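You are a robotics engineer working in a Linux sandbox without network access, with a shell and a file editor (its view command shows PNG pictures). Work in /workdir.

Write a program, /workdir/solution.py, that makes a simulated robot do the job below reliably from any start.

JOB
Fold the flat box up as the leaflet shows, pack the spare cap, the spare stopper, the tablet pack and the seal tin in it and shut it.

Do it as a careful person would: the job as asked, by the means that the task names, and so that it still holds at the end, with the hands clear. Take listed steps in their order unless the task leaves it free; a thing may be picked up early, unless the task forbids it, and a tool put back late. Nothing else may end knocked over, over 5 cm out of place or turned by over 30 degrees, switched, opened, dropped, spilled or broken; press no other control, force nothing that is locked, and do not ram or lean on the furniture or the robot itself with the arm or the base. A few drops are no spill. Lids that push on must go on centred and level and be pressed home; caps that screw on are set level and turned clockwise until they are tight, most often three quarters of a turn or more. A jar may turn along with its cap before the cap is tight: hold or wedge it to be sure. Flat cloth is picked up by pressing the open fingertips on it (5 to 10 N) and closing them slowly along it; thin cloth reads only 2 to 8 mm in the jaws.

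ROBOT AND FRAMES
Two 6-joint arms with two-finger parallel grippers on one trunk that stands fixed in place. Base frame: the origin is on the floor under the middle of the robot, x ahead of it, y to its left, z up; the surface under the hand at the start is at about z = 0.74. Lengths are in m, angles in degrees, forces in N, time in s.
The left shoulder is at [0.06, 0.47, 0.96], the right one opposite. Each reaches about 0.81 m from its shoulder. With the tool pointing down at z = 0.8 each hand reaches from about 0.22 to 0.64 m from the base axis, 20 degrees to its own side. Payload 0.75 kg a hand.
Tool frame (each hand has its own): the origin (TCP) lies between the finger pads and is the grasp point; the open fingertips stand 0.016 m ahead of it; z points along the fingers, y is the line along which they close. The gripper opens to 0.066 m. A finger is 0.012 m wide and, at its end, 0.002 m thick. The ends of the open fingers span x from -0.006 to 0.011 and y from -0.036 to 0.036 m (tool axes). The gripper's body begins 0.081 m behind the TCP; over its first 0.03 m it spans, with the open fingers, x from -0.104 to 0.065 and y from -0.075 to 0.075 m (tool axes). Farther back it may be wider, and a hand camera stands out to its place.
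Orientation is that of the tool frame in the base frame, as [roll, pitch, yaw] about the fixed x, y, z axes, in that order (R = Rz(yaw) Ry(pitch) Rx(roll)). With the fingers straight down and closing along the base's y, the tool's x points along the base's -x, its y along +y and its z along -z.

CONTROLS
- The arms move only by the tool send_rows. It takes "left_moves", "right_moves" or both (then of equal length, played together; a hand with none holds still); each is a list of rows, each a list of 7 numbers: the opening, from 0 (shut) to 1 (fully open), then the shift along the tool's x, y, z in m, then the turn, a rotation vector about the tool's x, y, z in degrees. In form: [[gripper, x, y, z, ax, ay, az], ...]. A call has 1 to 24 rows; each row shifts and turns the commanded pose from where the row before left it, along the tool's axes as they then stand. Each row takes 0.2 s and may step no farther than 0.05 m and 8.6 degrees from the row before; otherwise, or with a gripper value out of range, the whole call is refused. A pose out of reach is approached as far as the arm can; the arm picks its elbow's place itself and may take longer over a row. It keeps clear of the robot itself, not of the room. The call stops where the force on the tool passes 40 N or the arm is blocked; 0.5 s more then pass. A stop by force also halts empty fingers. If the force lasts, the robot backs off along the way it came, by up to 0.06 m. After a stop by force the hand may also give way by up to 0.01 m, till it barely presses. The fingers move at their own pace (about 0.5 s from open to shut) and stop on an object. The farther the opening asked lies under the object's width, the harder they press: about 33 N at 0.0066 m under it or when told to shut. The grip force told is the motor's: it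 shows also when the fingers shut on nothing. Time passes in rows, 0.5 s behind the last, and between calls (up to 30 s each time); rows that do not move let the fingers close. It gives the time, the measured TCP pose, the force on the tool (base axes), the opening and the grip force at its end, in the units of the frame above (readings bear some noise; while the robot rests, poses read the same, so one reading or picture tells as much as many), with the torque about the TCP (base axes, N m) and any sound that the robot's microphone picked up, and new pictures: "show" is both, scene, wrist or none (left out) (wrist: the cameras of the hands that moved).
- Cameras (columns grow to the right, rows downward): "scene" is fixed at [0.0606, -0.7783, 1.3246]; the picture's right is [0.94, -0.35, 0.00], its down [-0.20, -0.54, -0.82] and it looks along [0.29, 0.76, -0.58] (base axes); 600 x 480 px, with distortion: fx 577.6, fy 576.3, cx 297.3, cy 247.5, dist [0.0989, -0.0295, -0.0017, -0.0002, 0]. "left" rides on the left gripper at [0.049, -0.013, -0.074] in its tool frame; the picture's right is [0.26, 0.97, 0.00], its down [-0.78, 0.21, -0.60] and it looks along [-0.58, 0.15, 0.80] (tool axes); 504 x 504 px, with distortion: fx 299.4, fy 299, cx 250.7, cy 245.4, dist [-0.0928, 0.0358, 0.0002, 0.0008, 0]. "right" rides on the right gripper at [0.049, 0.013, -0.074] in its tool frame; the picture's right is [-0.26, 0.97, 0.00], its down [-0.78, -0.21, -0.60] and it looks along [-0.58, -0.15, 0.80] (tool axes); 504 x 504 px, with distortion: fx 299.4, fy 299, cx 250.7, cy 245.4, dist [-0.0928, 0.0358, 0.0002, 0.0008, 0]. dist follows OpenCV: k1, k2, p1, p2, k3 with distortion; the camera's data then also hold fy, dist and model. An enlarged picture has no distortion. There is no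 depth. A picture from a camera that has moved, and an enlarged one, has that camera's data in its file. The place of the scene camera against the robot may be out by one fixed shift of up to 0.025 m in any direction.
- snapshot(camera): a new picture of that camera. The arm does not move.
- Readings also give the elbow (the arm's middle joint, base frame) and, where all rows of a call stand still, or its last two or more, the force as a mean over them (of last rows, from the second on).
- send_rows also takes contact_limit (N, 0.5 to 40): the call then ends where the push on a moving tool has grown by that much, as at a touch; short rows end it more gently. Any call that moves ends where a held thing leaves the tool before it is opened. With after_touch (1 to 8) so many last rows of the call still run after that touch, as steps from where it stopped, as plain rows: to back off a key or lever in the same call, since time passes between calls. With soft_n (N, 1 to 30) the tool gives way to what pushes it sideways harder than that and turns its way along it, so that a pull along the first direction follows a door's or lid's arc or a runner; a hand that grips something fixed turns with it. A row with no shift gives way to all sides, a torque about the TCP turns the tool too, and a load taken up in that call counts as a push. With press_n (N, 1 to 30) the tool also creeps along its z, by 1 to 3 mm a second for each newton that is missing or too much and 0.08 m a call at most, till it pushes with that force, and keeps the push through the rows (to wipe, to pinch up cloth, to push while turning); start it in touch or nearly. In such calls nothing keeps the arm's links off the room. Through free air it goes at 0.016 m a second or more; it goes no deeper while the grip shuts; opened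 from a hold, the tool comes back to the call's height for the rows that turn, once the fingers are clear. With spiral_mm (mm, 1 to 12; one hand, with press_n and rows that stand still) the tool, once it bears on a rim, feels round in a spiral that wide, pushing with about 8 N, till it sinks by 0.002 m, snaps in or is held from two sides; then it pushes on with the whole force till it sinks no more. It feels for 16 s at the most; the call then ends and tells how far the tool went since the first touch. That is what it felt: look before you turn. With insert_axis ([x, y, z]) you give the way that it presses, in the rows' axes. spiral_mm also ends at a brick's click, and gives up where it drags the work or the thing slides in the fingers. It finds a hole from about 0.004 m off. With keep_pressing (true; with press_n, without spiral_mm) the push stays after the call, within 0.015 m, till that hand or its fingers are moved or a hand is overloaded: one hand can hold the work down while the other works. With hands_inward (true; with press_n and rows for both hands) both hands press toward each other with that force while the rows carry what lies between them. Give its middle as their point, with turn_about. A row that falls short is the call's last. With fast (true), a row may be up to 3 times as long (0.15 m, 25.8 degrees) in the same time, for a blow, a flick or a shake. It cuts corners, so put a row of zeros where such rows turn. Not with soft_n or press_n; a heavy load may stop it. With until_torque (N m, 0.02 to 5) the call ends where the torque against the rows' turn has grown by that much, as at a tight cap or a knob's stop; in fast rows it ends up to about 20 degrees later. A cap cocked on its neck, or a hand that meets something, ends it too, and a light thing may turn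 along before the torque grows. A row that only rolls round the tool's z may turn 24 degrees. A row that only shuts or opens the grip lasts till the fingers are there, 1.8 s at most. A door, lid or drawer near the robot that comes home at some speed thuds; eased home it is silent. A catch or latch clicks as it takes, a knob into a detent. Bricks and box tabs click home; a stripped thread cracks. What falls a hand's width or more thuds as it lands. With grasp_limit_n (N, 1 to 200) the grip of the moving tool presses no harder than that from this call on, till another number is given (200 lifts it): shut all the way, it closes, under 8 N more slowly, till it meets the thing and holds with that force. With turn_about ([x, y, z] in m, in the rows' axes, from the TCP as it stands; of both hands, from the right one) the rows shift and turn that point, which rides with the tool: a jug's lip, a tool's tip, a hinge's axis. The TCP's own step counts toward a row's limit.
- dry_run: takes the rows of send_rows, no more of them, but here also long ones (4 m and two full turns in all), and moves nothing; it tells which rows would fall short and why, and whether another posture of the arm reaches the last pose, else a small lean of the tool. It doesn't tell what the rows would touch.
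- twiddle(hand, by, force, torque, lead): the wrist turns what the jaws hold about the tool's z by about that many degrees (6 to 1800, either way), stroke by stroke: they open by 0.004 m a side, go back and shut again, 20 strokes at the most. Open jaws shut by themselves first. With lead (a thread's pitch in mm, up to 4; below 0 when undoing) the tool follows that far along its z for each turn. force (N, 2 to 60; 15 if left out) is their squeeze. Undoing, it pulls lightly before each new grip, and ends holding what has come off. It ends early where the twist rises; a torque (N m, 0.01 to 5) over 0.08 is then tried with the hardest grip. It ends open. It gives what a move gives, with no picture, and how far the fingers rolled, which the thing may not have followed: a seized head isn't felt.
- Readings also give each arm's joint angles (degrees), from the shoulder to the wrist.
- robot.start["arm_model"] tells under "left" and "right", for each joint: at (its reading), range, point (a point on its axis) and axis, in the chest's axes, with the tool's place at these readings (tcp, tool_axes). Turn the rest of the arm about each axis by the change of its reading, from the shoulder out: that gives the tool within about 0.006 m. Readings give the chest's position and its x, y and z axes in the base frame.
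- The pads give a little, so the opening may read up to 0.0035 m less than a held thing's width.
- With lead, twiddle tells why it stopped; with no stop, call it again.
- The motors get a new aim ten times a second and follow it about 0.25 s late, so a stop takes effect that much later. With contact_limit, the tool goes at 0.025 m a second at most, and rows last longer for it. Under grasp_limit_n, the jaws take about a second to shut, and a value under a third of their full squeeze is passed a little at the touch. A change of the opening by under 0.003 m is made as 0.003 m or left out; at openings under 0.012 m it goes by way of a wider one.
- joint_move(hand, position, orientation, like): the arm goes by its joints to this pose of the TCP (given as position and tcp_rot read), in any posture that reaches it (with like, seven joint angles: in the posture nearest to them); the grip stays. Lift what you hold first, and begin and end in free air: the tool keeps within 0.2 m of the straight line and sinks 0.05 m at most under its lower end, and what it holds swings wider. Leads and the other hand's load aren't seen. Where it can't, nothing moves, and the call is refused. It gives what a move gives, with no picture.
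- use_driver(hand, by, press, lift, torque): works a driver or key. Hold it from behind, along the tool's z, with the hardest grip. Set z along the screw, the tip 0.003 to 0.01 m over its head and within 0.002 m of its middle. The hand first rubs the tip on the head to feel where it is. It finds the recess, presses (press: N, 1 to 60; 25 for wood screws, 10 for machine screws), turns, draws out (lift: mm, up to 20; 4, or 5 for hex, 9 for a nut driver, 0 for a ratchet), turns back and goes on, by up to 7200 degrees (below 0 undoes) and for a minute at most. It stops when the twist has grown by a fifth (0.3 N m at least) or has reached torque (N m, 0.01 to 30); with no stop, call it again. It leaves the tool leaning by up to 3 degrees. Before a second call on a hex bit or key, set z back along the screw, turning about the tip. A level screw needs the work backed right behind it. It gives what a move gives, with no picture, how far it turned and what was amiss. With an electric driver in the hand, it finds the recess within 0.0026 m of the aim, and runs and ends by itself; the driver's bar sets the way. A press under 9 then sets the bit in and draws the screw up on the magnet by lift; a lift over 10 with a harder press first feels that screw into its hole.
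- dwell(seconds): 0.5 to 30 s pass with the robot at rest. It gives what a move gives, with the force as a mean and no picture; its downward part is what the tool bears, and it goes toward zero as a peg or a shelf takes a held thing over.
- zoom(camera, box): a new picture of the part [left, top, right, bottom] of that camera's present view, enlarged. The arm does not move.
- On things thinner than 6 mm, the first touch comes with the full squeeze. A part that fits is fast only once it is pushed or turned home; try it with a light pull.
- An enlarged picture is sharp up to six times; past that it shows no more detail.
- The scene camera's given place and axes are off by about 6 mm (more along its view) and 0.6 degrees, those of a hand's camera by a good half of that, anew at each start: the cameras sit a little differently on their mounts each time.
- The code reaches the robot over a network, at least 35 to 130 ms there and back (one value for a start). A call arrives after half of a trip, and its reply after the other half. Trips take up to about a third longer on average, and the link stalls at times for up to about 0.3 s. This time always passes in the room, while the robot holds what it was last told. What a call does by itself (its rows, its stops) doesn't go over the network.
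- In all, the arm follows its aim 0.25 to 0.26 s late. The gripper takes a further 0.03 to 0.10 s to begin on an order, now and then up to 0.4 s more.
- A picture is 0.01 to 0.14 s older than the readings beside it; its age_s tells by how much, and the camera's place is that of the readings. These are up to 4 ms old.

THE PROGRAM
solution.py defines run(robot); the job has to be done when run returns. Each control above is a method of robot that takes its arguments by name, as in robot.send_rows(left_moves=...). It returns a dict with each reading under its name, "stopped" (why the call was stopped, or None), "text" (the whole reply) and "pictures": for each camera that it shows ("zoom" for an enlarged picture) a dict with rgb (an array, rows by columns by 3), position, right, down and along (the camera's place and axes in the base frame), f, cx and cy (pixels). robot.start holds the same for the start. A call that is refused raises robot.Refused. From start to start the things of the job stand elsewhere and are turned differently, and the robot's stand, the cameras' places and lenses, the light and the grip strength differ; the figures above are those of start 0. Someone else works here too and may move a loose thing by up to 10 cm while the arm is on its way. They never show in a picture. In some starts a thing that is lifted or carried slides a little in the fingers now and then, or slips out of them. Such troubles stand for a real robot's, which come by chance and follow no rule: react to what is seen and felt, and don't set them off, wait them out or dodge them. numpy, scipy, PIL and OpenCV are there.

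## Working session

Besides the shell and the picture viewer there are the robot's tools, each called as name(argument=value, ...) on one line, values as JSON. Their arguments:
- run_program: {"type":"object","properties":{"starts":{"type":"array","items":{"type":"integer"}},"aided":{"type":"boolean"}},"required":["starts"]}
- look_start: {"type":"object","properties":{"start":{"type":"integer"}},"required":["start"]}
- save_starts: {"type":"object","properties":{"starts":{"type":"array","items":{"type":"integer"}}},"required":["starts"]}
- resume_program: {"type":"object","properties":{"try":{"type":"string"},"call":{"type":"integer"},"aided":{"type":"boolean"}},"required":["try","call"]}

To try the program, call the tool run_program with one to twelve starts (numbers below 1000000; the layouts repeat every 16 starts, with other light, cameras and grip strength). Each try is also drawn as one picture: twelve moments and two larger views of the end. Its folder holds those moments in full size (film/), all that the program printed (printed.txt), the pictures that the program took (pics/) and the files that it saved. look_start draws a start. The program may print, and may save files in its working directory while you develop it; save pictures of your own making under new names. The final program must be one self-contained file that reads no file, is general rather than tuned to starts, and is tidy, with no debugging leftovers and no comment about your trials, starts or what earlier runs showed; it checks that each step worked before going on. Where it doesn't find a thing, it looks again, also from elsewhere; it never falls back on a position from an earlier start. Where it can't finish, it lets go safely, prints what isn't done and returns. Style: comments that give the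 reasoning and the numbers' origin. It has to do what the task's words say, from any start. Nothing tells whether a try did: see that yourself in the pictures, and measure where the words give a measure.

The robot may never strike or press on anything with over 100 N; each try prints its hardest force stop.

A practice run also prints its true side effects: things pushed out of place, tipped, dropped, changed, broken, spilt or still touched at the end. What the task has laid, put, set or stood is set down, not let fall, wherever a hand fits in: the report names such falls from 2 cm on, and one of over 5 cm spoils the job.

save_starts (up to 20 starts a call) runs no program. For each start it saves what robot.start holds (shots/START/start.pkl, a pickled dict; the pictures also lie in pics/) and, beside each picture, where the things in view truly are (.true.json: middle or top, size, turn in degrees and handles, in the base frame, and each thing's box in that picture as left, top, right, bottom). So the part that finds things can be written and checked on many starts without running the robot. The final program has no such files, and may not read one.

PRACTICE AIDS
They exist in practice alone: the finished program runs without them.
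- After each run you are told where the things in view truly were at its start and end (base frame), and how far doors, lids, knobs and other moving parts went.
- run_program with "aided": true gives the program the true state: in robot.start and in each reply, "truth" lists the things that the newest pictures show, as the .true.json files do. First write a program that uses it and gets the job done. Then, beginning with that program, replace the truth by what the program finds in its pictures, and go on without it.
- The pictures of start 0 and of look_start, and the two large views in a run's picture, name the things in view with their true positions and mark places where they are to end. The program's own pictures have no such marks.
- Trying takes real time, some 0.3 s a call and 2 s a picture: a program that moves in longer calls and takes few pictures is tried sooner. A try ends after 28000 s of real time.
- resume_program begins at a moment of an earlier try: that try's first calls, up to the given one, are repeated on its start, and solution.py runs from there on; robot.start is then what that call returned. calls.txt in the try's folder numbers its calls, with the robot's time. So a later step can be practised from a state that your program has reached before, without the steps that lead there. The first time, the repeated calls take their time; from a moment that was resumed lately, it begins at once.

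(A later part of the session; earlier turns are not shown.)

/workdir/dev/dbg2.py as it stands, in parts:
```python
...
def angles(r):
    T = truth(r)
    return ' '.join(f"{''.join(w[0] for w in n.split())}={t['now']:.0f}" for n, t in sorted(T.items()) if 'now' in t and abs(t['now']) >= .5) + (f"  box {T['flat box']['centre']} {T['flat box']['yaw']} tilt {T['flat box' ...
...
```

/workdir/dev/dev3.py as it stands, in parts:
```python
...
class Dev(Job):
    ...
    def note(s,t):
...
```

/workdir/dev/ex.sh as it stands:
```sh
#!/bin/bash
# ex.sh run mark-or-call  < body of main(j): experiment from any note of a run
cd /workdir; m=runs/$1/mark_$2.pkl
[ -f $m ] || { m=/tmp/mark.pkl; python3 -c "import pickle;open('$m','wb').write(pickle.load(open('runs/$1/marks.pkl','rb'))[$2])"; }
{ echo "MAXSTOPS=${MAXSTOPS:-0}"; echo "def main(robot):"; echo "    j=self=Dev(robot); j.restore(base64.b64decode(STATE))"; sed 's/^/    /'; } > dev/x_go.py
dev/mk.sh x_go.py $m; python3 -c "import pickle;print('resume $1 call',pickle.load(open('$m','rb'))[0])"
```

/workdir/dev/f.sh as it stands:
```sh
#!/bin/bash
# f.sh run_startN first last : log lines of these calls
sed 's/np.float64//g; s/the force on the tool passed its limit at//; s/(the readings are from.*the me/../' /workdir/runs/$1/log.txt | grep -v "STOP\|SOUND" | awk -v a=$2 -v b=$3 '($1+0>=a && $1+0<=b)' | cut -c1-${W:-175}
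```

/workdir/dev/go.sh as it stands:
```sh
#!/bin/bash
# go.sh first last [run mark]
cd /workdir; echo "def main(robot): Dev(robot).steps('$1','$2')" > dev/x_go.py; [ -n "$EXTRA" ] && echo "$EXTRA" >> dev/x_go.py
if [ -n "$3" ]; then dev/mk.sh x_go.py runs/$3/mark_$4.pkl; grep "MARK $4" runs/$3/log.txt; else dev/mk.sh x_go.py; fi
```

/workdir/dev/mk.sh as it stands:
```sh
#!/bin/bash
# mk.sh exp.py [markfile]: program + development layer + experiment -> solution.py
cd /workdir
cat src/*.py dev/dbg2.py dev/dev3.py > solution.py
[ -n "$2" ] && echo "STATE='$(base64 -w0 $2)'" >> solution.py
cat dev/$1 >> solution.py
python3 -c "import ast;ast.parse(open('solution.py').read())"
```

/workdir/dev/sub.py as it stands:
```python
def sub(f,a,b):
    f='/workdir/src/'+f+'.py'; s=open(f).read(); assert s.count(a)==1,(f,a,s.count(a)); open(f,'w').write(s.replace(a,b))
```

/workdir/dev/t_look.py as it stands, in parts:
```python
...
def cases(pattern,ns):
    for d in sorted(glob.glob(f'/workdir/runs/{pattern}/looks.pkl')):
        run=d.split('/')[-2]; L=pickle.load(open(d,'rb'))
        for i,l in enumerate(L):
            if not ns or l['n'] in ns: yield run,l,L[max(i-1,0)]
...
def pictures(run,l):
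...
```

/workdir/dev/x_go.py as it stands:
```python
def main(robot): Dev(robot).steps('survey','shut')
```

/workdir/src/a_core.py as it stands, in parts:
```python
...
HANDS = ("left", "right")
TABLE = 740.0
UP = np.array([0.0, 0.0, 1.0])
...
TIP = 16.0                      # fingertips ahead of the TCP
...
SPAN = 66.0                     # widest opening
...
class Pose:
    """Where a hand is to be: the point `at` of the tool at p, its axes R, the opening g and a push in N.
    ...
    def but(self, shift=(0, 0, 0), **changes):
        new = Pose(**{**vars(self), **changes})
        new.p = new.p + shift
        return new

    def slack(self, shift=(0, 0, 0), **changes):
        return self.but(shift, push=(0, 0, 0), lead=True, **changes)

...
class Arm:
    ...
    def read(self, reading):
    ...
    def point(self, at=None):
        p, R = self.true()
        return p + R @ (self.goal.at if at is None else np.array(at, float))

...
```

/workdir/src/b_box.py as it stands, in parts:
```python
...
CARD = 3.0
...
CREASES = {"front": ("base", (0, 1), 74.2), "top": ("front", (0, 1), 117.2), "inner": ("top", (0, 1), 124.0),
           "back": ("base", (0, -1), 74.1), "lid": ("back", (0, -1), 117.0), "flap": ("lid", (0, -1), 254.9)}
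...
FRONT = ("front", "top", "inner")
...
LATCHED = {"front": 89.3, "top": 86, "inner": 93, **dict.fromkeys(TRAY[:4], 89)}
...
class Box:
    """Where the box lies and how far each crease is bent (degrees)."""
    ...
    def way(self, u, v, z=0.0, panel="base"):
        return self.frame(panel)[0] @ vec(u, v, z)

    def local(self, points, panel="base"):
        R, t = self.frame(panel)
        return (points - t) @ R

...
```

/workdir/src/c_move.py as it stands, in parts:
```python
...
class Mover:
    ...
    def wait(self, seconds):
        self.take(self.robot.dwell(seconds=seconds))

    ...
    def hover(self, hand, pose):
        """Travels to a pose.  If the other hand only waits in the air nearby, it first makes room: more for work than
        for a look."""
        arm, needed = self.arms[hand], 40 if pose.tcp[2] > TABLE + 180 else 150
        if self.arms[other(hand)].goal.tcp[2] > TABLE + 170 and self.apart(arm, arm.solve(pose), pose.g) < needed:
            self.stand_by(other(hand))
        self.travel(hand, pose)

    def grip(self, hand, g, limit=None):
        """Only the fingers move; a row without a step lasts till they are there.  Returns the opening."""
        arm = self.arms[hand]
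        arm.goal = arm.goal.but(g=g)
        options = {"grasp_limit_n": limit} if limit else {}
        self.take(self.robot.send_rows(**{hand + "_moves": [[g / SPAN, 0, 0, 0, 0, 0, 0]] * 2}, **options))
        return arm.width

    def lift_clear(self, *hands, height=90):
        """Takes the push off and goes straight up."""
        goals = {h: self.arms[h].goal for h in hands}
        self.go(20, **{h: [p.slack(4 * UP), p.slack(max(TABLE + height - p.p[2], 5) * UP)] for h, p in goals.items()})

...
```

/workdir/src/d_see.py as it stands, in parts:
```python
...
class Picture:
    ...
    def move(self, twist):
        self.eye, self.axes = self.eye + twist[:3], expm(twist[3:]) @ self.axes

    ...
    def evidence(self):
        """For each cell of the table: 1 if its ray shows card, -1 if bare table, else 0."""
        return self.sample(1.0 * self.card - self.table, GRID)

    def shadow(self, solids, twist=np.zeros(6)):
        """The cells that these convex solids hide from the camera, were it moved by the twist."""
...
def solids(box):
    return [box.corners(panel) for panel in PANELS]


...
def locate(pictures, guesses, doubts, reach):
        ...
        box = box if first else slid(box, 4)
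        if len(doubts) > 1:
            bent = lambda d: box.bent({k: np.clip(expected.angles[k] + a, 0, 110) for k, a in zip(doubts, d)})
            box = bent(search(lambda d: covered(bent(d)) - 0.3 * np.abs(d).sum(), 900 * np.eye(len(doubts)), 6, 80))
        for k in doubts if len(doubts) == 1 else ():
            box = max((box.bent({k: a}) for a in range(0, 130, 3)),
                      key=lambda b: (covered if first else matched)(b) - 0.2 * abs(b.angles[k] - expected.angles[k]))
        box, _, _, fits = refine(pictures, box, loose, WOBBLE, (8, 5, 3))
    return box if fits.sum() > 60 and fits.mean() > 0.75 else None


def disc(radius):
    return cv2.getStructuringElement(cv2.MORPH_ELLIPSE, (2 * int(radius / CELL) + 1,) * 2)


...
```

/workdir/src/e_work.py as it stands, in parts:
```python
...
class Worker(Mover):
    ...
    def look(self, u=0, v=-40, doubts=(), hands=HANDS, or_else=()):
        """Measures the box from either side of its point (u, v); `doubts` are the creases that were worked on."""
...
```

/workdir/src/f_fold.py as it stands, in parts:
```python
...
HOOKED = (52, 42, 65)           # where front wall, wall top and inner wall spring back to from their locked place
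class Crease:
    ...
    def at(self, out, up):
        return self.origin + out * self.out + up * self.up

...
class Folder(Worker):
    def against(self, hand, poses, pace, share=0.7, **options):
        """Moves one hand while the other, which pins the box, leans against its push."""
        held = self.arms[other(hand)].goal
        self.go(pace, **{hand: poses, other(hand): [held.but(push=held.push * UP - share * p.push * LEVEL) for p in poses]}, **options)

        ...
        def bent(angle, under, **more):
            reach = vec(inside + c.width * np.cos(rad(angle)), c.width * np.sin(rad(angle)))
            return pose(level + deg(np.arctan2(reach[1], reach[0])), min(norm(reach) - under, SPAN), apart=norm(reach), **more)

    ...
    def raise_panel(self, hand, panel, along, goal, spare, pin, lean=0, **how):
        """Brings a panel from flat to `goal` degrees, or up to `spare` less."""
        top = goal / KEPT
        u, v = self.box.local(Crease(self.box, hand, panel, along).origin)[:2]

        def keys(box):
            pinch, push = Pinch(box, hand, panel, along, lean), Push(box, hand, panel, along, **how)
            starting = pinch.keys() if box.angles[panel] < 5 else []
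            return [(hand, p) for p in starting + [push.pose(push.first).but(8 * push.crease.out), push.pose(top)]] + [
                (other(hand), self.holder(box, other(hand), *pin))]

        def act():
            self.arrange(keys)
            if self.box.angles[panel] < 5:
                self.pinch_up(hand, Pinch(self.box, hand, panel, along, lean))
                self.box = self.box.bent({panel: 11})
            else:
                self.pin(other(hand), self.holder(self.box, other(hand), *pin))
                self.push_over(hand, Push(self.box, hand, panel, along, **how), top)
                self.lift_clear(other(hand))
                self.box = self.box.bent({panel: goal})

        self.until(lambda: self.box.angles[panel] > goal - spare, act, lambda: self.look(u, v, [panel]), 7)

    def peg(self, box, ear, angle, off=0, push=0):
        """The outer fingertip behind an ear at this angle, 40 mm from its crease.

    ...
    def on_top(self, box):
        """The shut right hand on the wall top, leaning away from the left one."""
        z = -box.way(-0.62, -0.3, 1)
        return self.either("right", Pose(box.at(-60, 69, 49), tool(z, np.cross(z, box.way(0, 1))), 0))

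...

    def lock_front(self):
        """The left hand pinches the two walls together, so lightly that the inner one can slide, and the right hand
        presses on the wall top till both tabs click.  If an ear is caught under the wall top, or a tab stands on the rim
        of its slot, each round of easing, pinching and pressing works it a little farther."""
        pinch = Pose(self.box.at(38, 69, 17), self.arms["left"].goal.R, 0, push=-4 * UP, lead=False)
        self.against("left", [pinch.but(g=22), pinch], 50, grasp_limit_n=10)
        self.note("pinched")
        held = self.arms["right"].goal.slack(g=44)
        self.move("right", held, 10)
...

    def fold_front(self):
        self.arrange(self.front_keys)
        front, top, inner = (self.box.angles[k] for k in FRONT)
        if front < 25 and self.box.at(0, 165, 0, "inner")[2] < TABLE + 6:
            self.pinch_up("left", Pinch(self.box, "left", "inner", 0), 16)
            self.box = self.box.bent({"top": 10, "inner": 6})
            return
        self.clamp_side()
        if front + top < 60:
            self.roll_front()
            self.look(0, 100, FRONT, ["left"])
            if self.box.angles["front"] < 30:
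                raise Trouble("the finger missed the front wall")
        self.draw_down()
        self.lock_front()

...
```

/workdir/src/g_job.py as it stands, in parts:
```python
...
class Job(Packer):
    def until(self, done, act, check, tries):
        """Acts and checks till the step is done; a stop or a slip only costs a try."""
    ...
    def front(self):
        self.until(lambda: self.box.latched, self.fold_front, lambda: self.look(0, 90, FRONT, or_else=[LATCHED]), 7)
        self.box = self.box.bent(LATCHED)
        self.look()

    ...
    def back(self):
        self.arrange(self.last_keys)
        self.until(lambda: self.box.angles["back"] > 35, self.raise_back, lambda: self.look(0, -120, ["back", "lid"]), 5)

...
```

```bash
cd /workdir/dev; W=170 ./f.sh 074_start6 320 490 | sed 's/ F [-0-9,]* w/ w/g' | awk 'NR<=16 || NR>=22' | cut -c1-150; W=170 ./f.sh 074_start3 328 356
```

```text
323 LOOK [416.7  21.9] 2.7 front=51 top=32(10) inner=8(36) sideN=73(92) frontEN=86(117)
326 hooked | top=16 inner=88 frontEN=117 frontEF=93 | d 1,0 -1 | l 41,40,44 e 3,2,14 w44 r -90,-12,4 e -5,-0,-1 w2
327 (89, 92, 45) | top=18 inner=95 | d 1,0 -1 | l 41,42,39 e 3,-3,18 w37 r -90,-12,4 e -5,-0,-0 w2
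328 (90, 92, 60) |  | d 1,0 -1 | l 41,43,39 e 3,-8,23 w32 r -90,-12,4 e -5,-0,-0 w2
329 pinched | frontEN=115 | d 1,0 -1 | l 41,59,38 e 3,-10,21 w32 r -90,-12,4 e -5,-0,-0 w2
336 ('pressed', 0) | top=21 inner=99 frontEN=110 sideF=82 | d 1,0 -1 | l 41,59,36 e 3,-10,19 w30 r -59,69,52 e 1,-0,3 w0
338 ('opened', 0) | top=25 frontEN=107 | d 1,0 -1 | l 41,60,34 e 3,-9,17 w30 r -59,68,51 e 1,-1,2 w0
342 ('pressed', 0) | top=22 inner=107 frontEN=102 | d 1,0 -1 | l 42,62,33 e 4,-7,16 w26 r -59,68,51 e 1,-1,2 w0
344 ('opened', 0) | inner=109 frontEN=101 sideF=84 frontEF=92 | d 1,0 -1 | l 41,63,33 e 3,-6,16 w24 r -59,68,51 e 1,-1,2 w0
348 ('pressed', 0) | front=90 top=42 inner=123 sideN=87 frontEN=90 sideF=87 frontEF=90 | d 1,0 -1 | l 42,69,28 e 4,-0,11 w12 r -59,67,50 e 1,-2,1 w0
350 ('opened', 0) | top=84 inner=77 sideN=89 sideF=89 | d 1,0 -1 | l 39,67,22 e 1,-2,5 w18 r -59,64,46 e 1,-5,-3 w0
354 ('pressed', 0) | front=88 top=82 inner=83 | d 1,-1 -1 | l 39,67,21 e 1,-2,4 w15 r -59,65,46 e 1,-4,-3 w0
356 ('opened', 0) |  | d 1,-1 -1 | l 39,68,20 e 1,-1,3 w18 r -59,65,46 e 1,-4,-3 w0
360 ('pressed', 0) | top=81 inner=86 | d 1,0 -1 | l 38,67,20 e -0,-2,3 w15 r -59,65,47 e 1,-4,-2 w0
362 ('opened', 0) | inner=84 | d 1,-1 -1 | l 37,68,19 e -1,-1,2 w18 r -59,65,46 e 1,-4,-3 w0
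366 ('pressed', 0) | top=79 inner=88 | d 1,0 -1 | l 37,68,19 e -1,-1,2 w15 r -59,65,47 e 1,-4,-2 w0
387 LOOK [416.9  17.6] 2.4 front=53 top=46 inner=66
391 clamped | front=52 top=45 inner=67 sideN=92 sideF=81 frontEF=84 | d -5,-2 -0 | r -96,-13,5 e -9,-1,0 w2
394 hooked | front=86 top=40 inner=63 sideF=86 frontEF=116 | d -4,-2 -0 | l 39,36,45 e 1,-3,3 w41 r -95,-12,5 e -8,-0,-0 w2
395 (89, 92, 45) | front=88 inner=74 sideF=92 frontEF=115 | d -4,-2 -0 | l 39,38,38 e 1,-6,16 w38 r -95,-12,4 e -8,-0,-0 w2
396 (90, 92, 60) | front=90 top=32 inner=84 | d -4,-2 -0 | l 39,40,37 e 1,-11,21 w35 r -95,-12,4 e -8,-0,-0 w2
397 pinched |  | d -4,-1 -0 | l 39,56,36 e 1,-13,19 w35 r -95,-12,4 e -8,-0,-0 w2
404 ('pressed', 0) | top=39 sideN=83 frontEN=93 frontEF=107 | d -1,1 -0 | l 41,59,33 e 3,-10,16 w32 r -61,69,51 e -1,0,2 w0
406 ('opened', 0) | top=48 inner=79 frontEF=104 | d -1,1 -0 | l 41,60,31 e 3,-9,14 w31 r -60,69,50 e -0,-0,1 w0
410 ('pressed', 0) | top=63 inner=107 sideN=87 sideF=87 frontEF=91 | d -1,1 -0 | l 41,69,26 e 3,0,9 w12 r -60,67,49 e -0,-2,-0 w0
412 ('opened', 0) | top=77 inner=89 frontEN=91 | d -1,1 -0 | l 39,69,20 e 1,0,3 w18 r -61,67,47 e -1,-2,-2 w0
416 ('pressed', 0) | top=81 inner=85 frontEN=90 frontEF=90 | d -1,1 -0 | l 39,69,20 e 1,-0,3 w15 r -61,68,47 e -1,-1,-2 w0
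418 ('opened', 0) | front=88 | d -1,1 -0 | l 39,69,19 e 1,0,2 w18 r -61,68,47 e -1,-1,-2 w0
422 ('pressed', 0) |  | d -1,1 -0 | l 38,69,19 e 0,-0,2 w15 r -61,68,47 e -1,-1,-2 w0
424 ('opened', 0) |  | d -1,1 -0 | l 39,69,19 e 1,-0,2 w18 r -61,68,47 e -1,-1,-2 w0
428 ('pressed', 0) | inner=87 | d -1,1 -0 | l 39,69,18 e 1,-0,1 w15 r -61,68,47 e -1,-1,-2 w0
430 ('opened', 0) |  | d -1,1 -0 | l 38,69,18 e 0,0,1 w18 r -61,68,47 e -1,-1,-2 w0
434 ('pressed', 0) | top=78 inner=89 | d -1,2 -0 | l 38,69,18 e 0,0,1 w15 r -61,68,47 e -1,-1,-2 w0
436 ('opened', 0) | top=80 inner=87 | d -1,2 -0 | l 39,69,18 e 1,-0,1 w18 r -61,68,47 e -1,-1,-2 w0
440 ('pressed', 0) |  | d -1,2 -0 | l 39,69,17 e 1,0,0 w15 r -60,68,47 e -0,-1,-2 w0
442 ('opened', 0) | inner=85 | d -1,2 -0 | l 39,69,18 e 1,-0,1 w18 r -60,68,47 e -0,-1,-2 w0
446 ('pressed', 0) | top=77 inner=92 | d -1,2 -0 | l 39,69,17 e 1,0,0 w15 r -60,68,47 e 0,-1,-2 w0
448 ('opened', 0) | inner=90 | d -1,2 -0 | l 39,69,17 e 1,-0,-0 w18 r -60,68,47 e -0,-1,-2 w0
455 LOOK [413.4  14. ] 2.5 front=52 top=47(45) inner=64(67)
459 clamped | front=52 top=45 inner=67 sideN=92 sideF=81 frontEF=84 | d -5,-1 -1 | r -96,-13,5 e -9,-1,0 w2
462 hooked | front=89 top=39 inner=62 sideF=84 frontEF=115 | d -4,-1 -1 | l 42,36,46 e 4,-2,4 w38 r -95,-13,5 e -8,-1,-0 w2
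463 (89, 92, 45) | front=87 inner=84 sideF=92 frontEF=105 | d -4,-1 -1 | l 41,41,34 e 3,-3,12 w38 r -95,-13,5 e -8,-1,-0 w2
464 (90, 92, 60) | front=89 top=32 inner=93 | d -4,-1 -1 | l 41,43,33 e 3,-8,17 w32 r -95,-13,5 e -8,-1,-0 w2
465 pinched |  | d -4,-1 -1 | l 41,58,31 e 3,-11,14 w32 r -95,-13,5 e -8,-1,-0 w2
472 ('pressed', 2) | front=91 top=79 inner=101 sideN=89 sideF=89 frontEF=90 | d -1,-3 -1 | l 43,67,23 e 5,-2,6 w9 r -59,68,48 e 1,-1,-1 w0
474 ('opened', 2) | top=85 inner=94 | d -1,-3 -1 | l 42,67,22 e 4,-2,5 w18 r -59,67,47 e 1,-2,-2 w0
481 LOOK [412.1  10.7] 2.4 front=91 top=86 inner=95(92)
486 LOOK [412.    9.1] 2.5 
486 ('arrange', -76, 25, array([393.,  45.]), 0) | inner=92 | d -1,1 -1 | 
328 LOOK [436.4  10.3] -1.3 front=49 top=40(35) inner=8(14) sideN=74(92)
331 hooked | inner=67 frontEF=93 | d -0,2 1 | l 41,46,25 e 3,8,-5 F -10,7,6 w45 r -90,-12,4 e -7,-1,-1 F -5,-4,24 w2
332 (89, 92, 45) | front=88 top=77 inner=72 frontEF=89 | d -0,2 1 | l 41,53,20 e 3,9,-2 F -9,6,5 w37 r -90,-12,4 e -7,-1,-0 F -2,1,23 w2
333 (90, 92, 60) | inner=79 | d -0,2 1 | l 40,56,15 e 2,5,-1 F 6,-9,5 w31 r -90,-11,4 e -7,-1,-0 F -2,1,23 w2
334 pinched | inner=92 | d -0,4 2 | l 39,73,12 e 1,4,-5 F 2,-0,-0 w16 r -90,-11,4 e -7,-0,-1 F -4,-4,24 w2
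341 ('pressed', 0) | front=91 inner=102 sideN=89 sideF=89 | d -2,-1 2 | l 37,71,13 e -1,2,-4 F -4,2,0 w9 r -61,68,48 e -1,-1,-1 F -1,-4,25 w0
343 ('opened', 2) | top=85 inner=94 | d -2,-1 2 | l 36,70,13 e -2,1,-4 F -2,1,-1 w18 r -62,68,47 e -2,-1,-2 F 2,1,25 w0
350 LOOK [433.4   8.3] -0.0 front=91 top=87 inner=96(90)
355 LOOK [433.1   6.4] -0.0 
355 ('arrange', -76, 25, array([388.,  48.]), 0) | top=89 inner=90 | d -1,1 0 | 
```

```bash
cd /workdir/dev; sed -n 72,92p ../src/b_box.py; cat > t_sil.py <<'E'
"""silhouette misfit of the recorded looks"""
from t_look import *
def stat(c):
    run,l,_=c
    if not l['box'] or not l['true']: return None
    P=pictures(run,l); B=Box(*l['box']); T=Box(*l['true']); parts=solids(B); bare=stray=area=0
    for p in P:
        e=p.evidence(); s=p.shadow(parts); ring=cv2.dilate(s,disc(40))>cv2.dilate(s,disc(5))
        bare+=(e[cv2.erode(s,disc(5))>0]<-.5).sum(); stray+=(cv2.erode(np.uint8(e>.5),disc(4))[ring]>0).sum(); area+=(np.abs(e)[s>0]>.5).sum()
    err=np.abs(np.vstack(parts)-np.vstack(solids(T))).max()
    return run,l['n'],round(err),round(1000*bare/area),round(1000*stray/area),area
if __name__=='__main__':
    cv2.setNumThreads(1)
    R=[r for r in Pool(2).map(stat,[c for p in sys.argv[1:] for c in cases(p,[])],8) if r]; pickle.dump(R,open('/tmp/sil.pkl','wb'))
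    A=np.array([r[2:] for r in R]); g=A[:,0]<12
    print(len(R),'good',g.sum(),'bare',np.percentile(A[g,1],[50,90,99,100]),'stray',np.percentile(A[g,2],[50,90,99,100]))
    for r in R:
        if r[2]>=12 or r[3]+r[4]>8: print(r)
E
time python3 t_sil.py '074*' '069*' '073*' '072*'
```

```text
class Box:
    """Where the box lies and how far each crease is bent (degrees)."""

    def __init__(self, centre, yaw, angles=()):
        self.centre, self.yaw = vec(centre[0], centre[1], TABLE), float(yaw)
        self.angles = {**dict.fromkeys(CREASES, 0.0), **dict(angles)}
        self.frames = {"base": (rot_z(rad(self.yaw)), self.centre)}

    @property
    def latched(self):
        """A front wall that is not locked springs back to about 52, 42 and 65 degrees."""
        return self.angles["front"] > 70 and self.angles["top"] + self.angles["inner"] > 150

    def bent(self, angles):
        return Box(self.centre, self.yaw, {**self.angles, **dict(angles)})

    def changed(self, d):
        """The box after a change of x, y, yaw and the creases' angles."""
        return Box(self.centre[:2] + d[:2], self.yaw + d[2], {**self.angles, **{k: self.angles[k] + a for k, a in zip(HINGES, d[3:])}})

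335 good 284 bare [ 0.  2. 15. 22.] stray [ 0.   2.  10.7 64. ]
('074_start3', 328, 17, 0, 0, np.int64(6903))
('074_start3', 509, 13, 25, 3, np.int64(16149))
('074_start4', 313, 16, 5, 0, np.int64(7434))
('074_start4', 384, 3, 10, 0, np.int64(11374))
('074_start5', 342, 25, 2, 0, np.int64(7143))
('074_start5', 406, 57, 154, 42, np.int64(12308))
('074_start5', 410, 56, 15, 12, np.int64(13681))
('074_start5', 424, 58, 3, 39, np.int64(14823))
('074_start5', 438, 58, 2, 1, np.int64(15017))
('074_start5', 456, 58, 6, 1, np.int64(13383))
('074_start5', 467, 58, 2, 35, np.int64(14913))
('074_start5', 482, 58, 0, 2, np.int64(16582))
('074_start5', 500, 58, 0, 0, np.int64(13978))
('074_start5', 515, 58, 1, 1, np.int64(13757))
('074_start5', 532, 58, 1, 1, np.int64(12368))
('074_start5', 548, 58, 1, 36, np.int64(15845))
('074_start5', 569, 58, 1, 42, np.int64(16714))
('074_start5', 585, 58, 9, 32, np.int64(17026))
('074_start5', 661, 58, 9, 53, np.int64(16903))
('074_start5', 677, 59, 12, 95, np.int64(3767))
('074_start5', 696, 60, 10, 70, np.int64(17724))
('074_start5', 712, 194, 43, 138, np.int64(9745))
('074_start5', 731, 172, 133, 141, np.int64(15334))
('074_start5', 765, 54, 10, 71, np.int64(12277))
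('074_start5', 783, 85, 2, 209, np.int64(3763))
('074_start5', 798, 53, 2, 52, np.int64(16332))
('074_start5', 816, 54, 2, 53, np.int64(17970))
('074_start6', 323, 29, 0, 0, np.int64(7073))
('074_start6', 532, 2, 13, 0, np.int64(11565))
('074_start6', 641, 8, 15, 0, np.int64(15469))
('074_start6', 731, 20, 16, 30, np.int64(15932))
('074_start7', 320, 15, 0, 0, np.int64(6899))
('074_start7', 428, 17, 0, 0, np.int64(12374))
('074_start7', 443, 17, 0, 0, np.int64(11171))
('074_start7', 458, 18, 0, 0, np.int64(9526))
('074_start7', 474, 16, 2, 0, np.int64(14248))
('074_start7', 489, 20, 7, 44, np.int64(14349))
('074_start8', 431, 21, 2, 0, np.int64(6996))
('074_start8', 488, 3, 14, 0, np.int64(12570))
('074_start8', 504, 3, 15, 0, np.int64(11718))
('074_start8', 609, 10, 22, 0, np.int64(16168))
('069_start0', 216, 3, 11, 3, np.int64(13964))
('069_start0', 278, 19, 4, 2, np.int64(6962))
('069_start0', 463, 17, 33, 16, np.int64(16122))
('069_start0', 479, 5, 0, 49, np.int64(17097))
('069_start0', 548, 4, 0, 64, np.int64(16653))
('069_start0', 581, 8, 4, 6, np.int64(8521))
('069_start1', 279, 18, 0, 0, np.int64(6840))
('069_start1', 457, 13, 29, 4, np.int64(15968))
('069_start13', 323, 20, 0, 5, np.int64(6927))
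('069_start13', 364, 3, 7, 3, np.int64(13226))
('069_start13', 380, 3, 7, 3, np.int64(12367))
('069_start13', 488, 16, 40, 4, np.int64(16205))
('069_start13', 503, 4, 0, 14, np.int64(16675))
('069_start13', 591, 3, 2, 10, np.int64(16768))
('069_start13', 607, 5, 1, 9, np.int64(4462))
('069_start2', 323, 30, 0, 0, np.int64(7130))
('069_start2', 563, 8, 18, 0, np.int64(15978))
('069_start2', 679, 29, 12, 23, np.int64(11770))
('069_start2', 712, 93, 1, 67, np.int64(10189))
('069_start2', 728, 82, 28, 34, np.int64(3312))
('069_start2', 738, 47, 0, 27, np.int64(9108))
('069_start2', 756, 140, 4, 1, np.int64(3763))
('069_start2', 765, 55, 0, 26, np.int64(9232))
('069_start2', 781, 142, 12, 2, np.int64(3763))
('069_start2', 790, 55, 0, 26, np.int64(9260))
('072_start2', 688, 12, 0, 0, np.int64(4600))
real	0m11.627s
user	0m19.037s
sys	0m2.773s
```

```bash
cd /workdir/dev; python3 t_look.py 074_start7 428 489; grep -h "LOOK.*wingN" ../runs/074_*/log.txt ../runs/069_*/log.txt | grep -o "wingN=[0-9]*([0-9]*)" | sort | uniq -c | sort -rn | head -20
```

```text
074_start7 428 2s [-0.4 -2.4] -0.5 wingN=131(98)
074_start7 489 2s [-2.1  1.2] -1.2 back=49(44) lid=0(0) flap=70(61) wingN=131(98)
2 looks 2 off
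     18 wingN=106(98)
     17 wingN=108(99)
     14 wingN=105(98)
      9 wingN=111(100)
      9 wingN=110(99)
      9 wingN=105(97)
      8 wingN=106(99)
      5 wingN=131(98)
      4 wingN=106(97)
      3 wingN=106(83)
      1 wingN=9(13)
      1 wingN=108(98)
      1 wingN=105(130)
      1 wingN=105(112)
```

View /tmp/m.png

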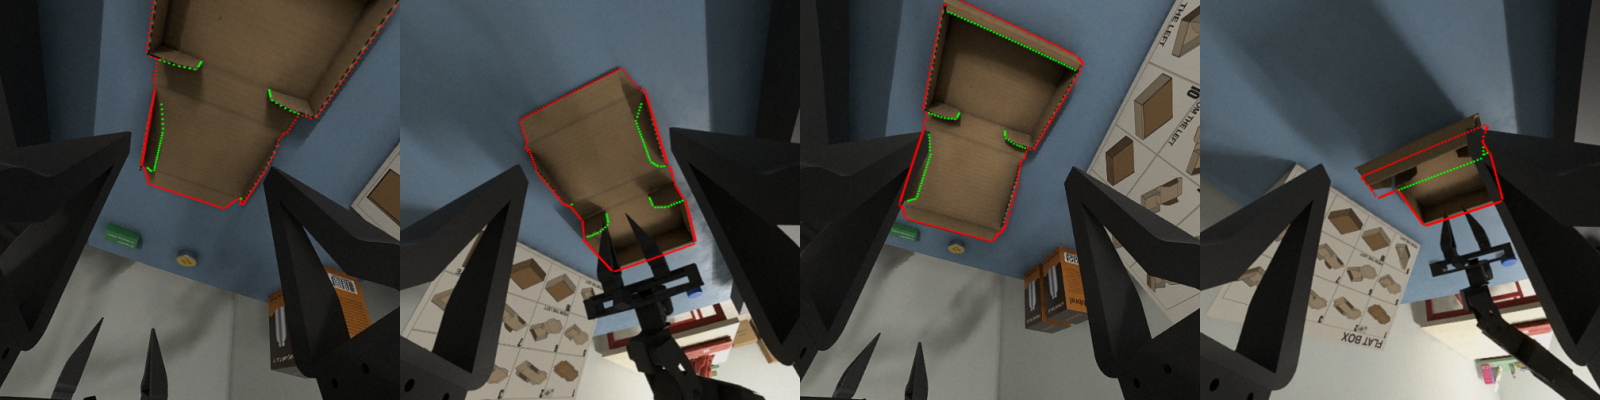

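```bash
cd /workdir/dev; python3 - <<'E'
from sub import sub
sub('d_see',"""    return box if fits.sum() > 60 and fits.mean() > 0.75 else None
""","""    # Stray edges may fit a wrong box too, but then bare table shows where it should stand.
    within = np.concatenate([cells[cv2.erode(picture.shadow(solids(box)), disc(5)) > 0] for picture, cells in zip(pictures, evidence)])
    return box if fits.sum() > 60 and fits.mean() > 0.75 and (within < -0.5).sum() < 0.08 * (within > 0.5).sum() else None
""")
sub('f_fold',"""        self.until(lambda: self.box.angles[panel] > goal - spare, act, lambda: self.look(u, v, [panel]), 7)
""","""        self.until(lambda: self.box.angles[panel] > goal - spare, act, lambda: self.look(u, v, [panel]), 7)
        # The edge of its shadow can make a panel look farther bent than it ever was.
        self.box = self.box.bent({panel: min(self.box.angles[panel], goal + 3)})
""")
s=open('../src/f_fold.py').read()
a=s.index('    def lock_front(self):'); b=s.index('    def fold_front(self):')
s=s[:a]+'''    def land_on_top(self):
        """The box gives way to the left hand by some millimetres; that hand's outer finger tells where the wall now is."""
        left = self.arms["left"]
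        shift = self.box.local(left.point((0, left.width / 2, TIP)))[1] - CREASES["front"][2] - CARD / 2
        top = self.on_top(self.box).but(self.box.way(0, np.clip(shift, -6, 6)))
        self.move("right", top.but(20 * UP), 20, free=True)
        self.move("right", top, 6)
        return top

    def lock_front(self):
        """The left hand pinches the two walls together, so lightly that the inner one can slide, and the right hand
        presses on the wall top till both tabs click.  If an ear is caught under the wall top, each round of pinching,
        pressing and easing works it a little farther."""
        left, right = self.arms["left"], self.arms["right"]
        pinch = Pose(self.box.at(38, 69, 17), left.goal.R, 0, push=-4 * UP, lead=False)
        self.against("left", [pinch.but(g=22), pinch], 50, grasp_limit_n=10)
        self.note("pinched")
        held = right.goal.slack(g=44)
        self.move("right", held, 10)
        self.move("right", held.but(self.box.way(10, 0, 60)), 15)
        self.box, self.clicks = self.box.bent(zip(FRONT, (89, 80, 95))), 0
        self.hover("right", self.on_top(self.box).but(self.box.way(-60, -60, 60)))
        top = self.land_on_top()
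        press = lambda force, rest=3: self.move("right", top.but(push=-force * UP, lead=False), 6, rest=rest)
        for turn in range(8):
            press(31 if turn else 28)
            # Both walls with an ear between them are 10 mm thick.  A gap means that a tab stands on the base, short
            # of its slot: it gets on only while the press is off.
            if 12.5 < left.width < 20:
                self.note("standing")
                press(1)
                self.grip("left", 0, 22)
                self.grip("left", 0, 12)
                self.note("eased")
                press(31)
            self.note(("pressed", self.clicks))
            if right.point()[2] < top.p[2] - 9:
                self.note("slid off")
                self.move("right", top.but(right.point() - top.p + 25 * UP), 10)
                top = self.land_on_top()
                continue
            gaping = left.width > 12.5
            self.grip("left", 18)
            self.wait(1)
            self.note(("opened", self.clicks))
            if self.clicks > 1 or turn == 7:
                break
            press(8, 2)
            press(20, 0)
            self.grip("left", 0, 22 if gaping or turn % 3 == 1 else 14)
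        # Opened wide, the fingers come free even of a wall that springs back.
        self.move("left", [pinch.slack(g=30), pinch.slack(self.box.way(0, 7), g=SPAN)], 12)
        self.move("right", top.but(30 * UP), 10)
        self.lift_clear(*HANDS)
        self.box = self.box.bent(LATCHED if self.clicks > 1 else zip(FRONT, HOOKED))

'''+s[b:]
open('../src/f_fold.py','w').write(s)
sub('f_fold',"""[2] < TABLE + 6:
""","""[2] < TABLE + 3.3:
""")
sub('g_job',"""or_else=[LATCHED]), 7)""","""or_else=[LATCHED, zip(FRONT, HOOKED)]), 7)""")
E
grep -n "or_else" ../src/*.py; MAXSTOPS=8 ./ex.sh 074_start6 328 <<'E'
j.lock_front(); j.look(0,90,FRONT,or_else=[LATCHED,zip(FRONT,HOOKED)])
E
```

```text
../src/e_work.py:93:    def look(self, u=0, v=-40, doubts=(), hands=HANDS, or_else=()):
../src/e_work.py:95:        guesses = [self.box] + [self.box.bent(angles) for angles in or_else]
../src/f_shut.py:143:        self.look(0, -30, ["back", "lid", "flap"], or_else=[{"back": 88, "lid": 92, "flap": 85}])
../src/g_job.py:59:        self.until(lambda: self.box.latched, self.fold_front, lambda: self.look(0, 90, FRONT, or_else=[LATCHED, zip(FRONT, HOOKED)]), 7)
resume 074_start6 call 328
```

resume_program(try="074_start6", call=328, aided=true)

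```text
start 6: the program ran to its end; ended at 831 s after 35 calls; force stops 0; side effects: none; picture: runs/075_start6/film.png
truly, at the start (base frame, m): flat box middle [0.438, 0.118, 0.741], turned -170.0 degrees; spare cap middle [0.323, 0.348, 0.752], turned -53.0 degrees; flat box inside top [0.439, 0.117, 0.743], turned -170.0 degrees; spare stopper middle [0.619, 0.274, 0.753], turned 70.0 degrees; tablet pack middle [0.324, -0.269, 0.75], turned 22.0 degrees; seal tin middle [0.45, -0.348, 0.749], turned -159.0 degrees; flat box right lid wing middle [0.368, -0.085, 0.741], turned to 0.0 degrees (shut 90.0, open 0.0); flat box right back ear middle [0.343, 0.006, 0.741], turned to 0.0 degrees (shut 90.0, open 0.0); flat box lid middle [0.469, -0.065, 0.741], turned to 0.0 degrees (shut 90.0, open 0.0); flat box lid flap middle [0.484, -0.15, 0.741], turned to 0.0 degrees (shut 90.0, open 0.0); flat box back wall middle [0.454, 0.024, 0.741], turned to -0.0 degrees (shut 90.0, open 0.0); flat box inner wall middle [0.414, 0.261, 0.741], turned to 0.0 degrees (shut 90.0, open 0.0); flat box wall top middle [0.418, 0.237, 0.741], turned to -0.0 degrees (shut 90.0, open 0.0); flat box front wall middle [0.422, 0.213, 0.741], turned to -0.0 degrees (shut 90.0, open 0.0); flat box right side middle [0.327, 0.099, 0.741], turned to 0.0 degrees (shut 90.0, open 0.0); flat box right front ear middle [0.311, 0.196, 0.741], turned to -0.0 degrees (shut 90.0, open 0.0)
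truly, at the end (base frame, m): flat box middle [0.418, 0.026, 0.742], turned -177.0 degrees; spare cap middle [0.321, 0.438, 0.752], turned -38.0 degrees; flat box inside top [0.418, 0.024, 0.743], turned -177.0 degrees; spare stopper middle [0.548, 0.44, 0.753], turned 85.0 degrees; tablet pack middle [0.324, -0.432, 0.75], turned 1.0 degrees; seal tin middle [0.451, -0.43, 0.749], turned -174.0 degrees; flat box right back ear middle [0.355, -0.049, 0.763], turned to 90.0 degrees (shut 90.0, open 0.0); flat box wall top middle [0.414, 0.097, 0.785], turned to 88.1 degrees (shut 90.0, open 0.0); flat box right side middle [0.327, 0.02, 0.763], turned to 89.2 degrees (shut 90.0, open 0.0); flat box left back ear middle [0.49, -0.043, 0.763], turned to 86.4 degrees (shut 90.0, open 0.0); flat box inner wall middle [0.414, 0.093, 0.764], turned to 91.0 degrees (shut 90.0, open 0.0); flat box back wall middle [0.424, -0.07, 0.742], turned to 0.0 degrees (shut 90.0, open 0.0); flat box left side middle [0.51, 0.031, 0.763], turned to 89.2 degrees (shut 90.0, open 0.0); flat box front wall middle [0.414, 0.1, 0.763], turned to 89.3 degrees (shut 90.0, open 0.0); flat box right front ear middle [0.35, 0.093, 0.763], turned to 89.5 degrees (shut 90.0, open 0.0); flat box lid middle [0.429, -0.16, 0.742], turned to -0.0 degrees (shut 90.0, open 0.0)
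truly, parts that move: flat box right lid wing turns from 90 (shut) to 0 (open) degrees: 0 at the start, 0 to 0.1 on the way, 0.1 at the end; flat box right back ear turns from 90 (shut) to 0 (open) degrees: 0 at the start, 0 to 155.9 on the way, 90 at the end; flat box lid turns from 90 (shut) to 0 (open) degrees: 0 at the start, 0 to 0 on the way, -0 at the end; flat box lid flap turns from 90 (shut) to 0 (open) degrees: 0 at the start, 0 to 0 on the way, 0 at the end; flat box back wall turns from 90 (shut) to 0 (open) degrees: -0 at the start, -0.5 to -0 on the way, 0 at the end; flat box inner wall turns from 90 (shut) to 0 (open) degrees: 0 at the start, 0 to 123.8 on the way, 91 at the end; flat box wall top turns from 90 (shut) to 0 (open) degrees: -0 at the start, -0 to 89.4 on the way, 88.1 at the end; flat box front wall turns from 90 (shut) to 0 (open) degrees: -0 at the start, -0.1 to 92.7 on the way, 89.3 at the end
```

```bash
cd /workdir/dev; W=170 ./f.sh 075_start6 320 490 | sed 's/ F [-0-9,]* w/ w/g' | cut -c1-150; MAXSTOPS=8 ./ex.sh 074_start5 347 <<'E'
j.lock_front(); j.look(0,90,FRONT,or_else=[LATCHED,zip(FRONT,HOOKED)])
E
```

```text
329 pinched | front=91 top=19 inner=96 sideN=92 frontEN=115 backEN=90 sideF=81 frontEF=92 backEF=86 | d 1,0 -1 | l 41,59,38 e 3,-10,21 w32 r -90,-12,4
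336 ('pressed', 0) | top=21 inner=98 frontEN=110 | d 1,0 -1 | l 42,59,36 e 4,-10,19 w31 r -60,70,52 e 0,2,3 w0
338 ('opened', 0) | top=24 frontEN=107 | d 1,0 -1 | l 42,60,34 e 4,-9,17 w30 r -60,69,51 e 0,1,2 w0
342 ('pressed', 0) | top=22 inner=107 frontEN=103 sideF=83 | d 1,0 -1 | l 42,62,33 e 4,-7,16 w26 r -60,68,51 e 0,-0,2 w0
344 ('opened', 0) | inner=109 frontEN=101 | d 1,0 -1 | l 42,63,33 e 4,-6,16 w24 r -60,68,51 e 0,-0,2 w0
348 ('pressed', 0) | top=42 inner=124 sideN=87 frontEN=90 sideF=87 frontEF=90 | d 1,0 -1 | l 42,69,28 e 4,-0,11 w12 r -60,66,49 e -0,-2,0 w0
350 ('opened', 0) | top=57 inner=102 | d 2,0 -1 | l 40,67,23 e 2,-2,6 w18 r -60,65,49 e -0,-3,-0 w0
354 ('pressed', 0) | top=79 sideN=89 sideF=89 | d 1,0 -1 | l 40,71,21 e 2,2,4 w9 r -60,64,47 e -0,-4,-2 w0
356 ('opened', 2) | top=87 inner=93 | d 1,0 -1 | l 39,68,20 e 1,-1,3 w18 r -60,63,46 e 0,-5,-3 w0
363 LOOK [418.3  22.3] 2.5 front=90 top=86 inner=94(91)
resume 074_start5 call 347
```

resume_program(try="074_start5", call=347, aided=true)

```text
start 5: the program ran to its end; ended at 905 s after 31 calls; force stops 0; side effects: none; picture: runs/076_start5/film.png
truly, at the start (base frame, m): flat box middle [0.476, 0.079, 0.741], turned 177.0 degrees; spare cap middle [0.576, 0.312, 0.752], turned -142.0 degrees; flat box inside top [0.476, 0.078, 0.743], turned 177.0 degrees; spare stopper middle [0.334, 0.334, 0.753], turned -81.0 degrees; tablet pack middle [0.359, -0.299, 0.75], turned -102.0 degrees; seal tin middle [0.286, -0.188, 0.749], turned 53.0 degrees; flat box right lid wing middle [0.365, -0.105, 0.741], turned to 0.0 degrees (shut 90.0, open 0.0); flat box right front ear middle [0.368, 0.182, 0.741], turned to -0.0 degrees (shut 90.0, open 0.0); flat box right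 back ear middle [0.359, -0.01, 0.741], turned to 0.0 degrees (shut 90.0, open 0.0); flat box wall top middle [0.482, 0.2, 0.741], turned to -0.0 degrees (shut 90.0, open 0.0); flat box front wall middle [0.481, 0.175, 0.741], turned to -0.0 degrees (shut 90.0, open 0.0); flat box lid middle [0.468, -0.107, 0.741], turned to 0.0 degrees (shut 90.0, open 0.0); flat box right side middle [0.363, 0.085, 0.741], turned to 0.0 degrees (shut 90.0, open 0.0); flat box inner wall middle [0.483, 0.224, 0.741], turned to 0.0 degrees (shut 90.0, open 0.0); flat box lid flap middle [0.464, -0.193, 0.741], turned to 0.0 degrees (shut 90.0, open 0.0); flat box back wall middle [0.472, -0.016, 0.741], turned to -0.0 degrees (shut 90.0, open 0.0)
truly, at the end (base frame, m): flat box middle [0.423, -0.003, 0.742], turned 180.0 degrees; spare cap middle [0.555, 0.431, 0.752], turned -127.0 degrees; flat box inside top [0.423, -0.004, 0.743], turned 180.0 degrees; spare stopper middle [0.339, 0.431, 0.753], turned -66.0 degrees; tablet pack middle [0.358, -0.437, 0.75], turned 179.0 degrees; seal tin middle [0.483, -0.439, 0.749], turned 9.0 degrees; flat box right back ear middle [0.355, -0.073, 0.763], turned to 90.0 degrees (shut 90.0, open 0.0); flat box wall top middle [0.423, 0.069, 0.785], turned to 88.5 degrees (shut 90.0, open 0.0); flat box left back ear middle [0.49, -0.075, 0.763], turned to 86.9 degrees (shut 90.0, open 0.0); flat box right side middle [0.331, -0.002, 0.763], turned to 89.2 degrees (shut 90.0, open 0.0); flat box inner wall middle [0.423, 0.065, 0.764], turned to 90.5 degrees (shut 90.0, open 0.0); flat box back wall middle [0.422, -0.098, 0.742], turned to -0.0 degrees (shut 90.0, open 0.0); flat box left side middle [0.514, -0.003, 0.763], turned to 89.2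 degrees (shut 90.0, open 0.0); flat box front wall middle [0.423, 0.072, 0.763], turned to 89.3 degrees (shut 90.0, open 0.0); flat box right front ear middle [0.359, 0.069, 0.763], turned to 89.5 degrees (shut 90.0, open 0.0); flat box lid middle [0.421, -0.189, 0.741], turned to 0.0 degrees (shut 90.0, open 0.0)
truly, parts that move: flat box right lid wing turns from 90 (shut) to 0 (open) degrees: 0 at the start, 0 to 0.1 on the way, 0.1 at the end; flat box right front ear turns from 90 (shut) to 0 (open) degrees: -0 at the start, -0 to 152.3 on the way, 89.5 at the end; flat box right back ear turns from 90 (shut) to 0 (open) degrees: 0 at the start, 0 to 155.9 on the way, 90 at the end; flat box wall top turns from 90 (shut) to 0 (open) degrees: -0 at the start, -0 to 89.6 on the way, 88.5 at the end; flat box front wall turns from 90 (shut) to 0 (open) degrees: -0 at the start, -0.1 to 92.2 on the way, 89.3 at the end; flat box lid turns from 90 (shut) to 0 (open) degrees: 0 at the start, 0 to 0 on the way, 0 at the end; flat box right side turns from 90 (shut) to 0 (open) degrees: 0 at the start, 0 to 133.1 on the way, 89.2 at the end; flat box inner wall turns from 90 (shut) to 0 (open) degrees: 0 at the start, 0 to 124.1 on the way, 90.5 at the end
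```

```bash
cd /workdir/dev; W=170 ./f.sh 076_start5 320 490 | sed 's/ F [-0-9,]* w/ w/g' | cut -c1-150
```

```text
348 pinched | front=91 top=28 inner=97 sideN=92 frontEN=105 backEN=90 sideF=83 frontEF=93 backEF=87 | d 1,2 1 | l 42,61,31 e 4,-8,14 w32 r -91,-11,5 e
355 standing | top=40 inner=120 sideN=87 frontEN=90 sideF=87 frontEF=90 | d 5,6 1 | l 46,72,23 e 8,3,6 w16 r -60,74,51 e -0,-1,2 w0
358 eased | top=44 inner=123 | d 5,6 -0 | l 46,74,22 e 8,5,5 w12 r -59,74,51 e 1,-0,2 w0
359 ('pressed', 0) | top=60 inner=119 | d 5,6 -0 | l 46,75,20 e 8,6,3 w9 r -58,73,49 e 2,-1,0 w0
361 ('opened', 0) | top=74 inner=94 sideN=88 sideF=88 | d 5,6 -0 | l 47,74,21 e 9,5,4 w19 r -59,72,48 e 1,-2,-1 w0
365 standing |  | d 5,6 1 | l 46,75,21 e 8,6,4 w13 r -59,73,48 e 1,-2,-1 w0
368 eased | top=69 inner=111 | d 5,6 -0 | l 47,76,21 e 9,7,4 w9 r -58,74,49 e 2,-1,0 w0
369 ('pressed', 0) | top=74 inner=106 | d 5,6 -0 | l 47,75,20 e 9,6,3 w9 r -58,73,48 e 2,-2,-1 w0
371 ('opened', 2) | top=89 inner=92 | d 5,6 -0 | l 47,75,20 e 9,6,3 w18 r -58,72,46 e 2,-3,-3 w0
378 LOOK [422.9   2.2] 0.0 front=90 top=88 inner=93(90)
```

```bash
cd /workdir; EXTRA="MAXSTOPS=12" dev/go.sh survey shut
```

```text
(no output)
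```

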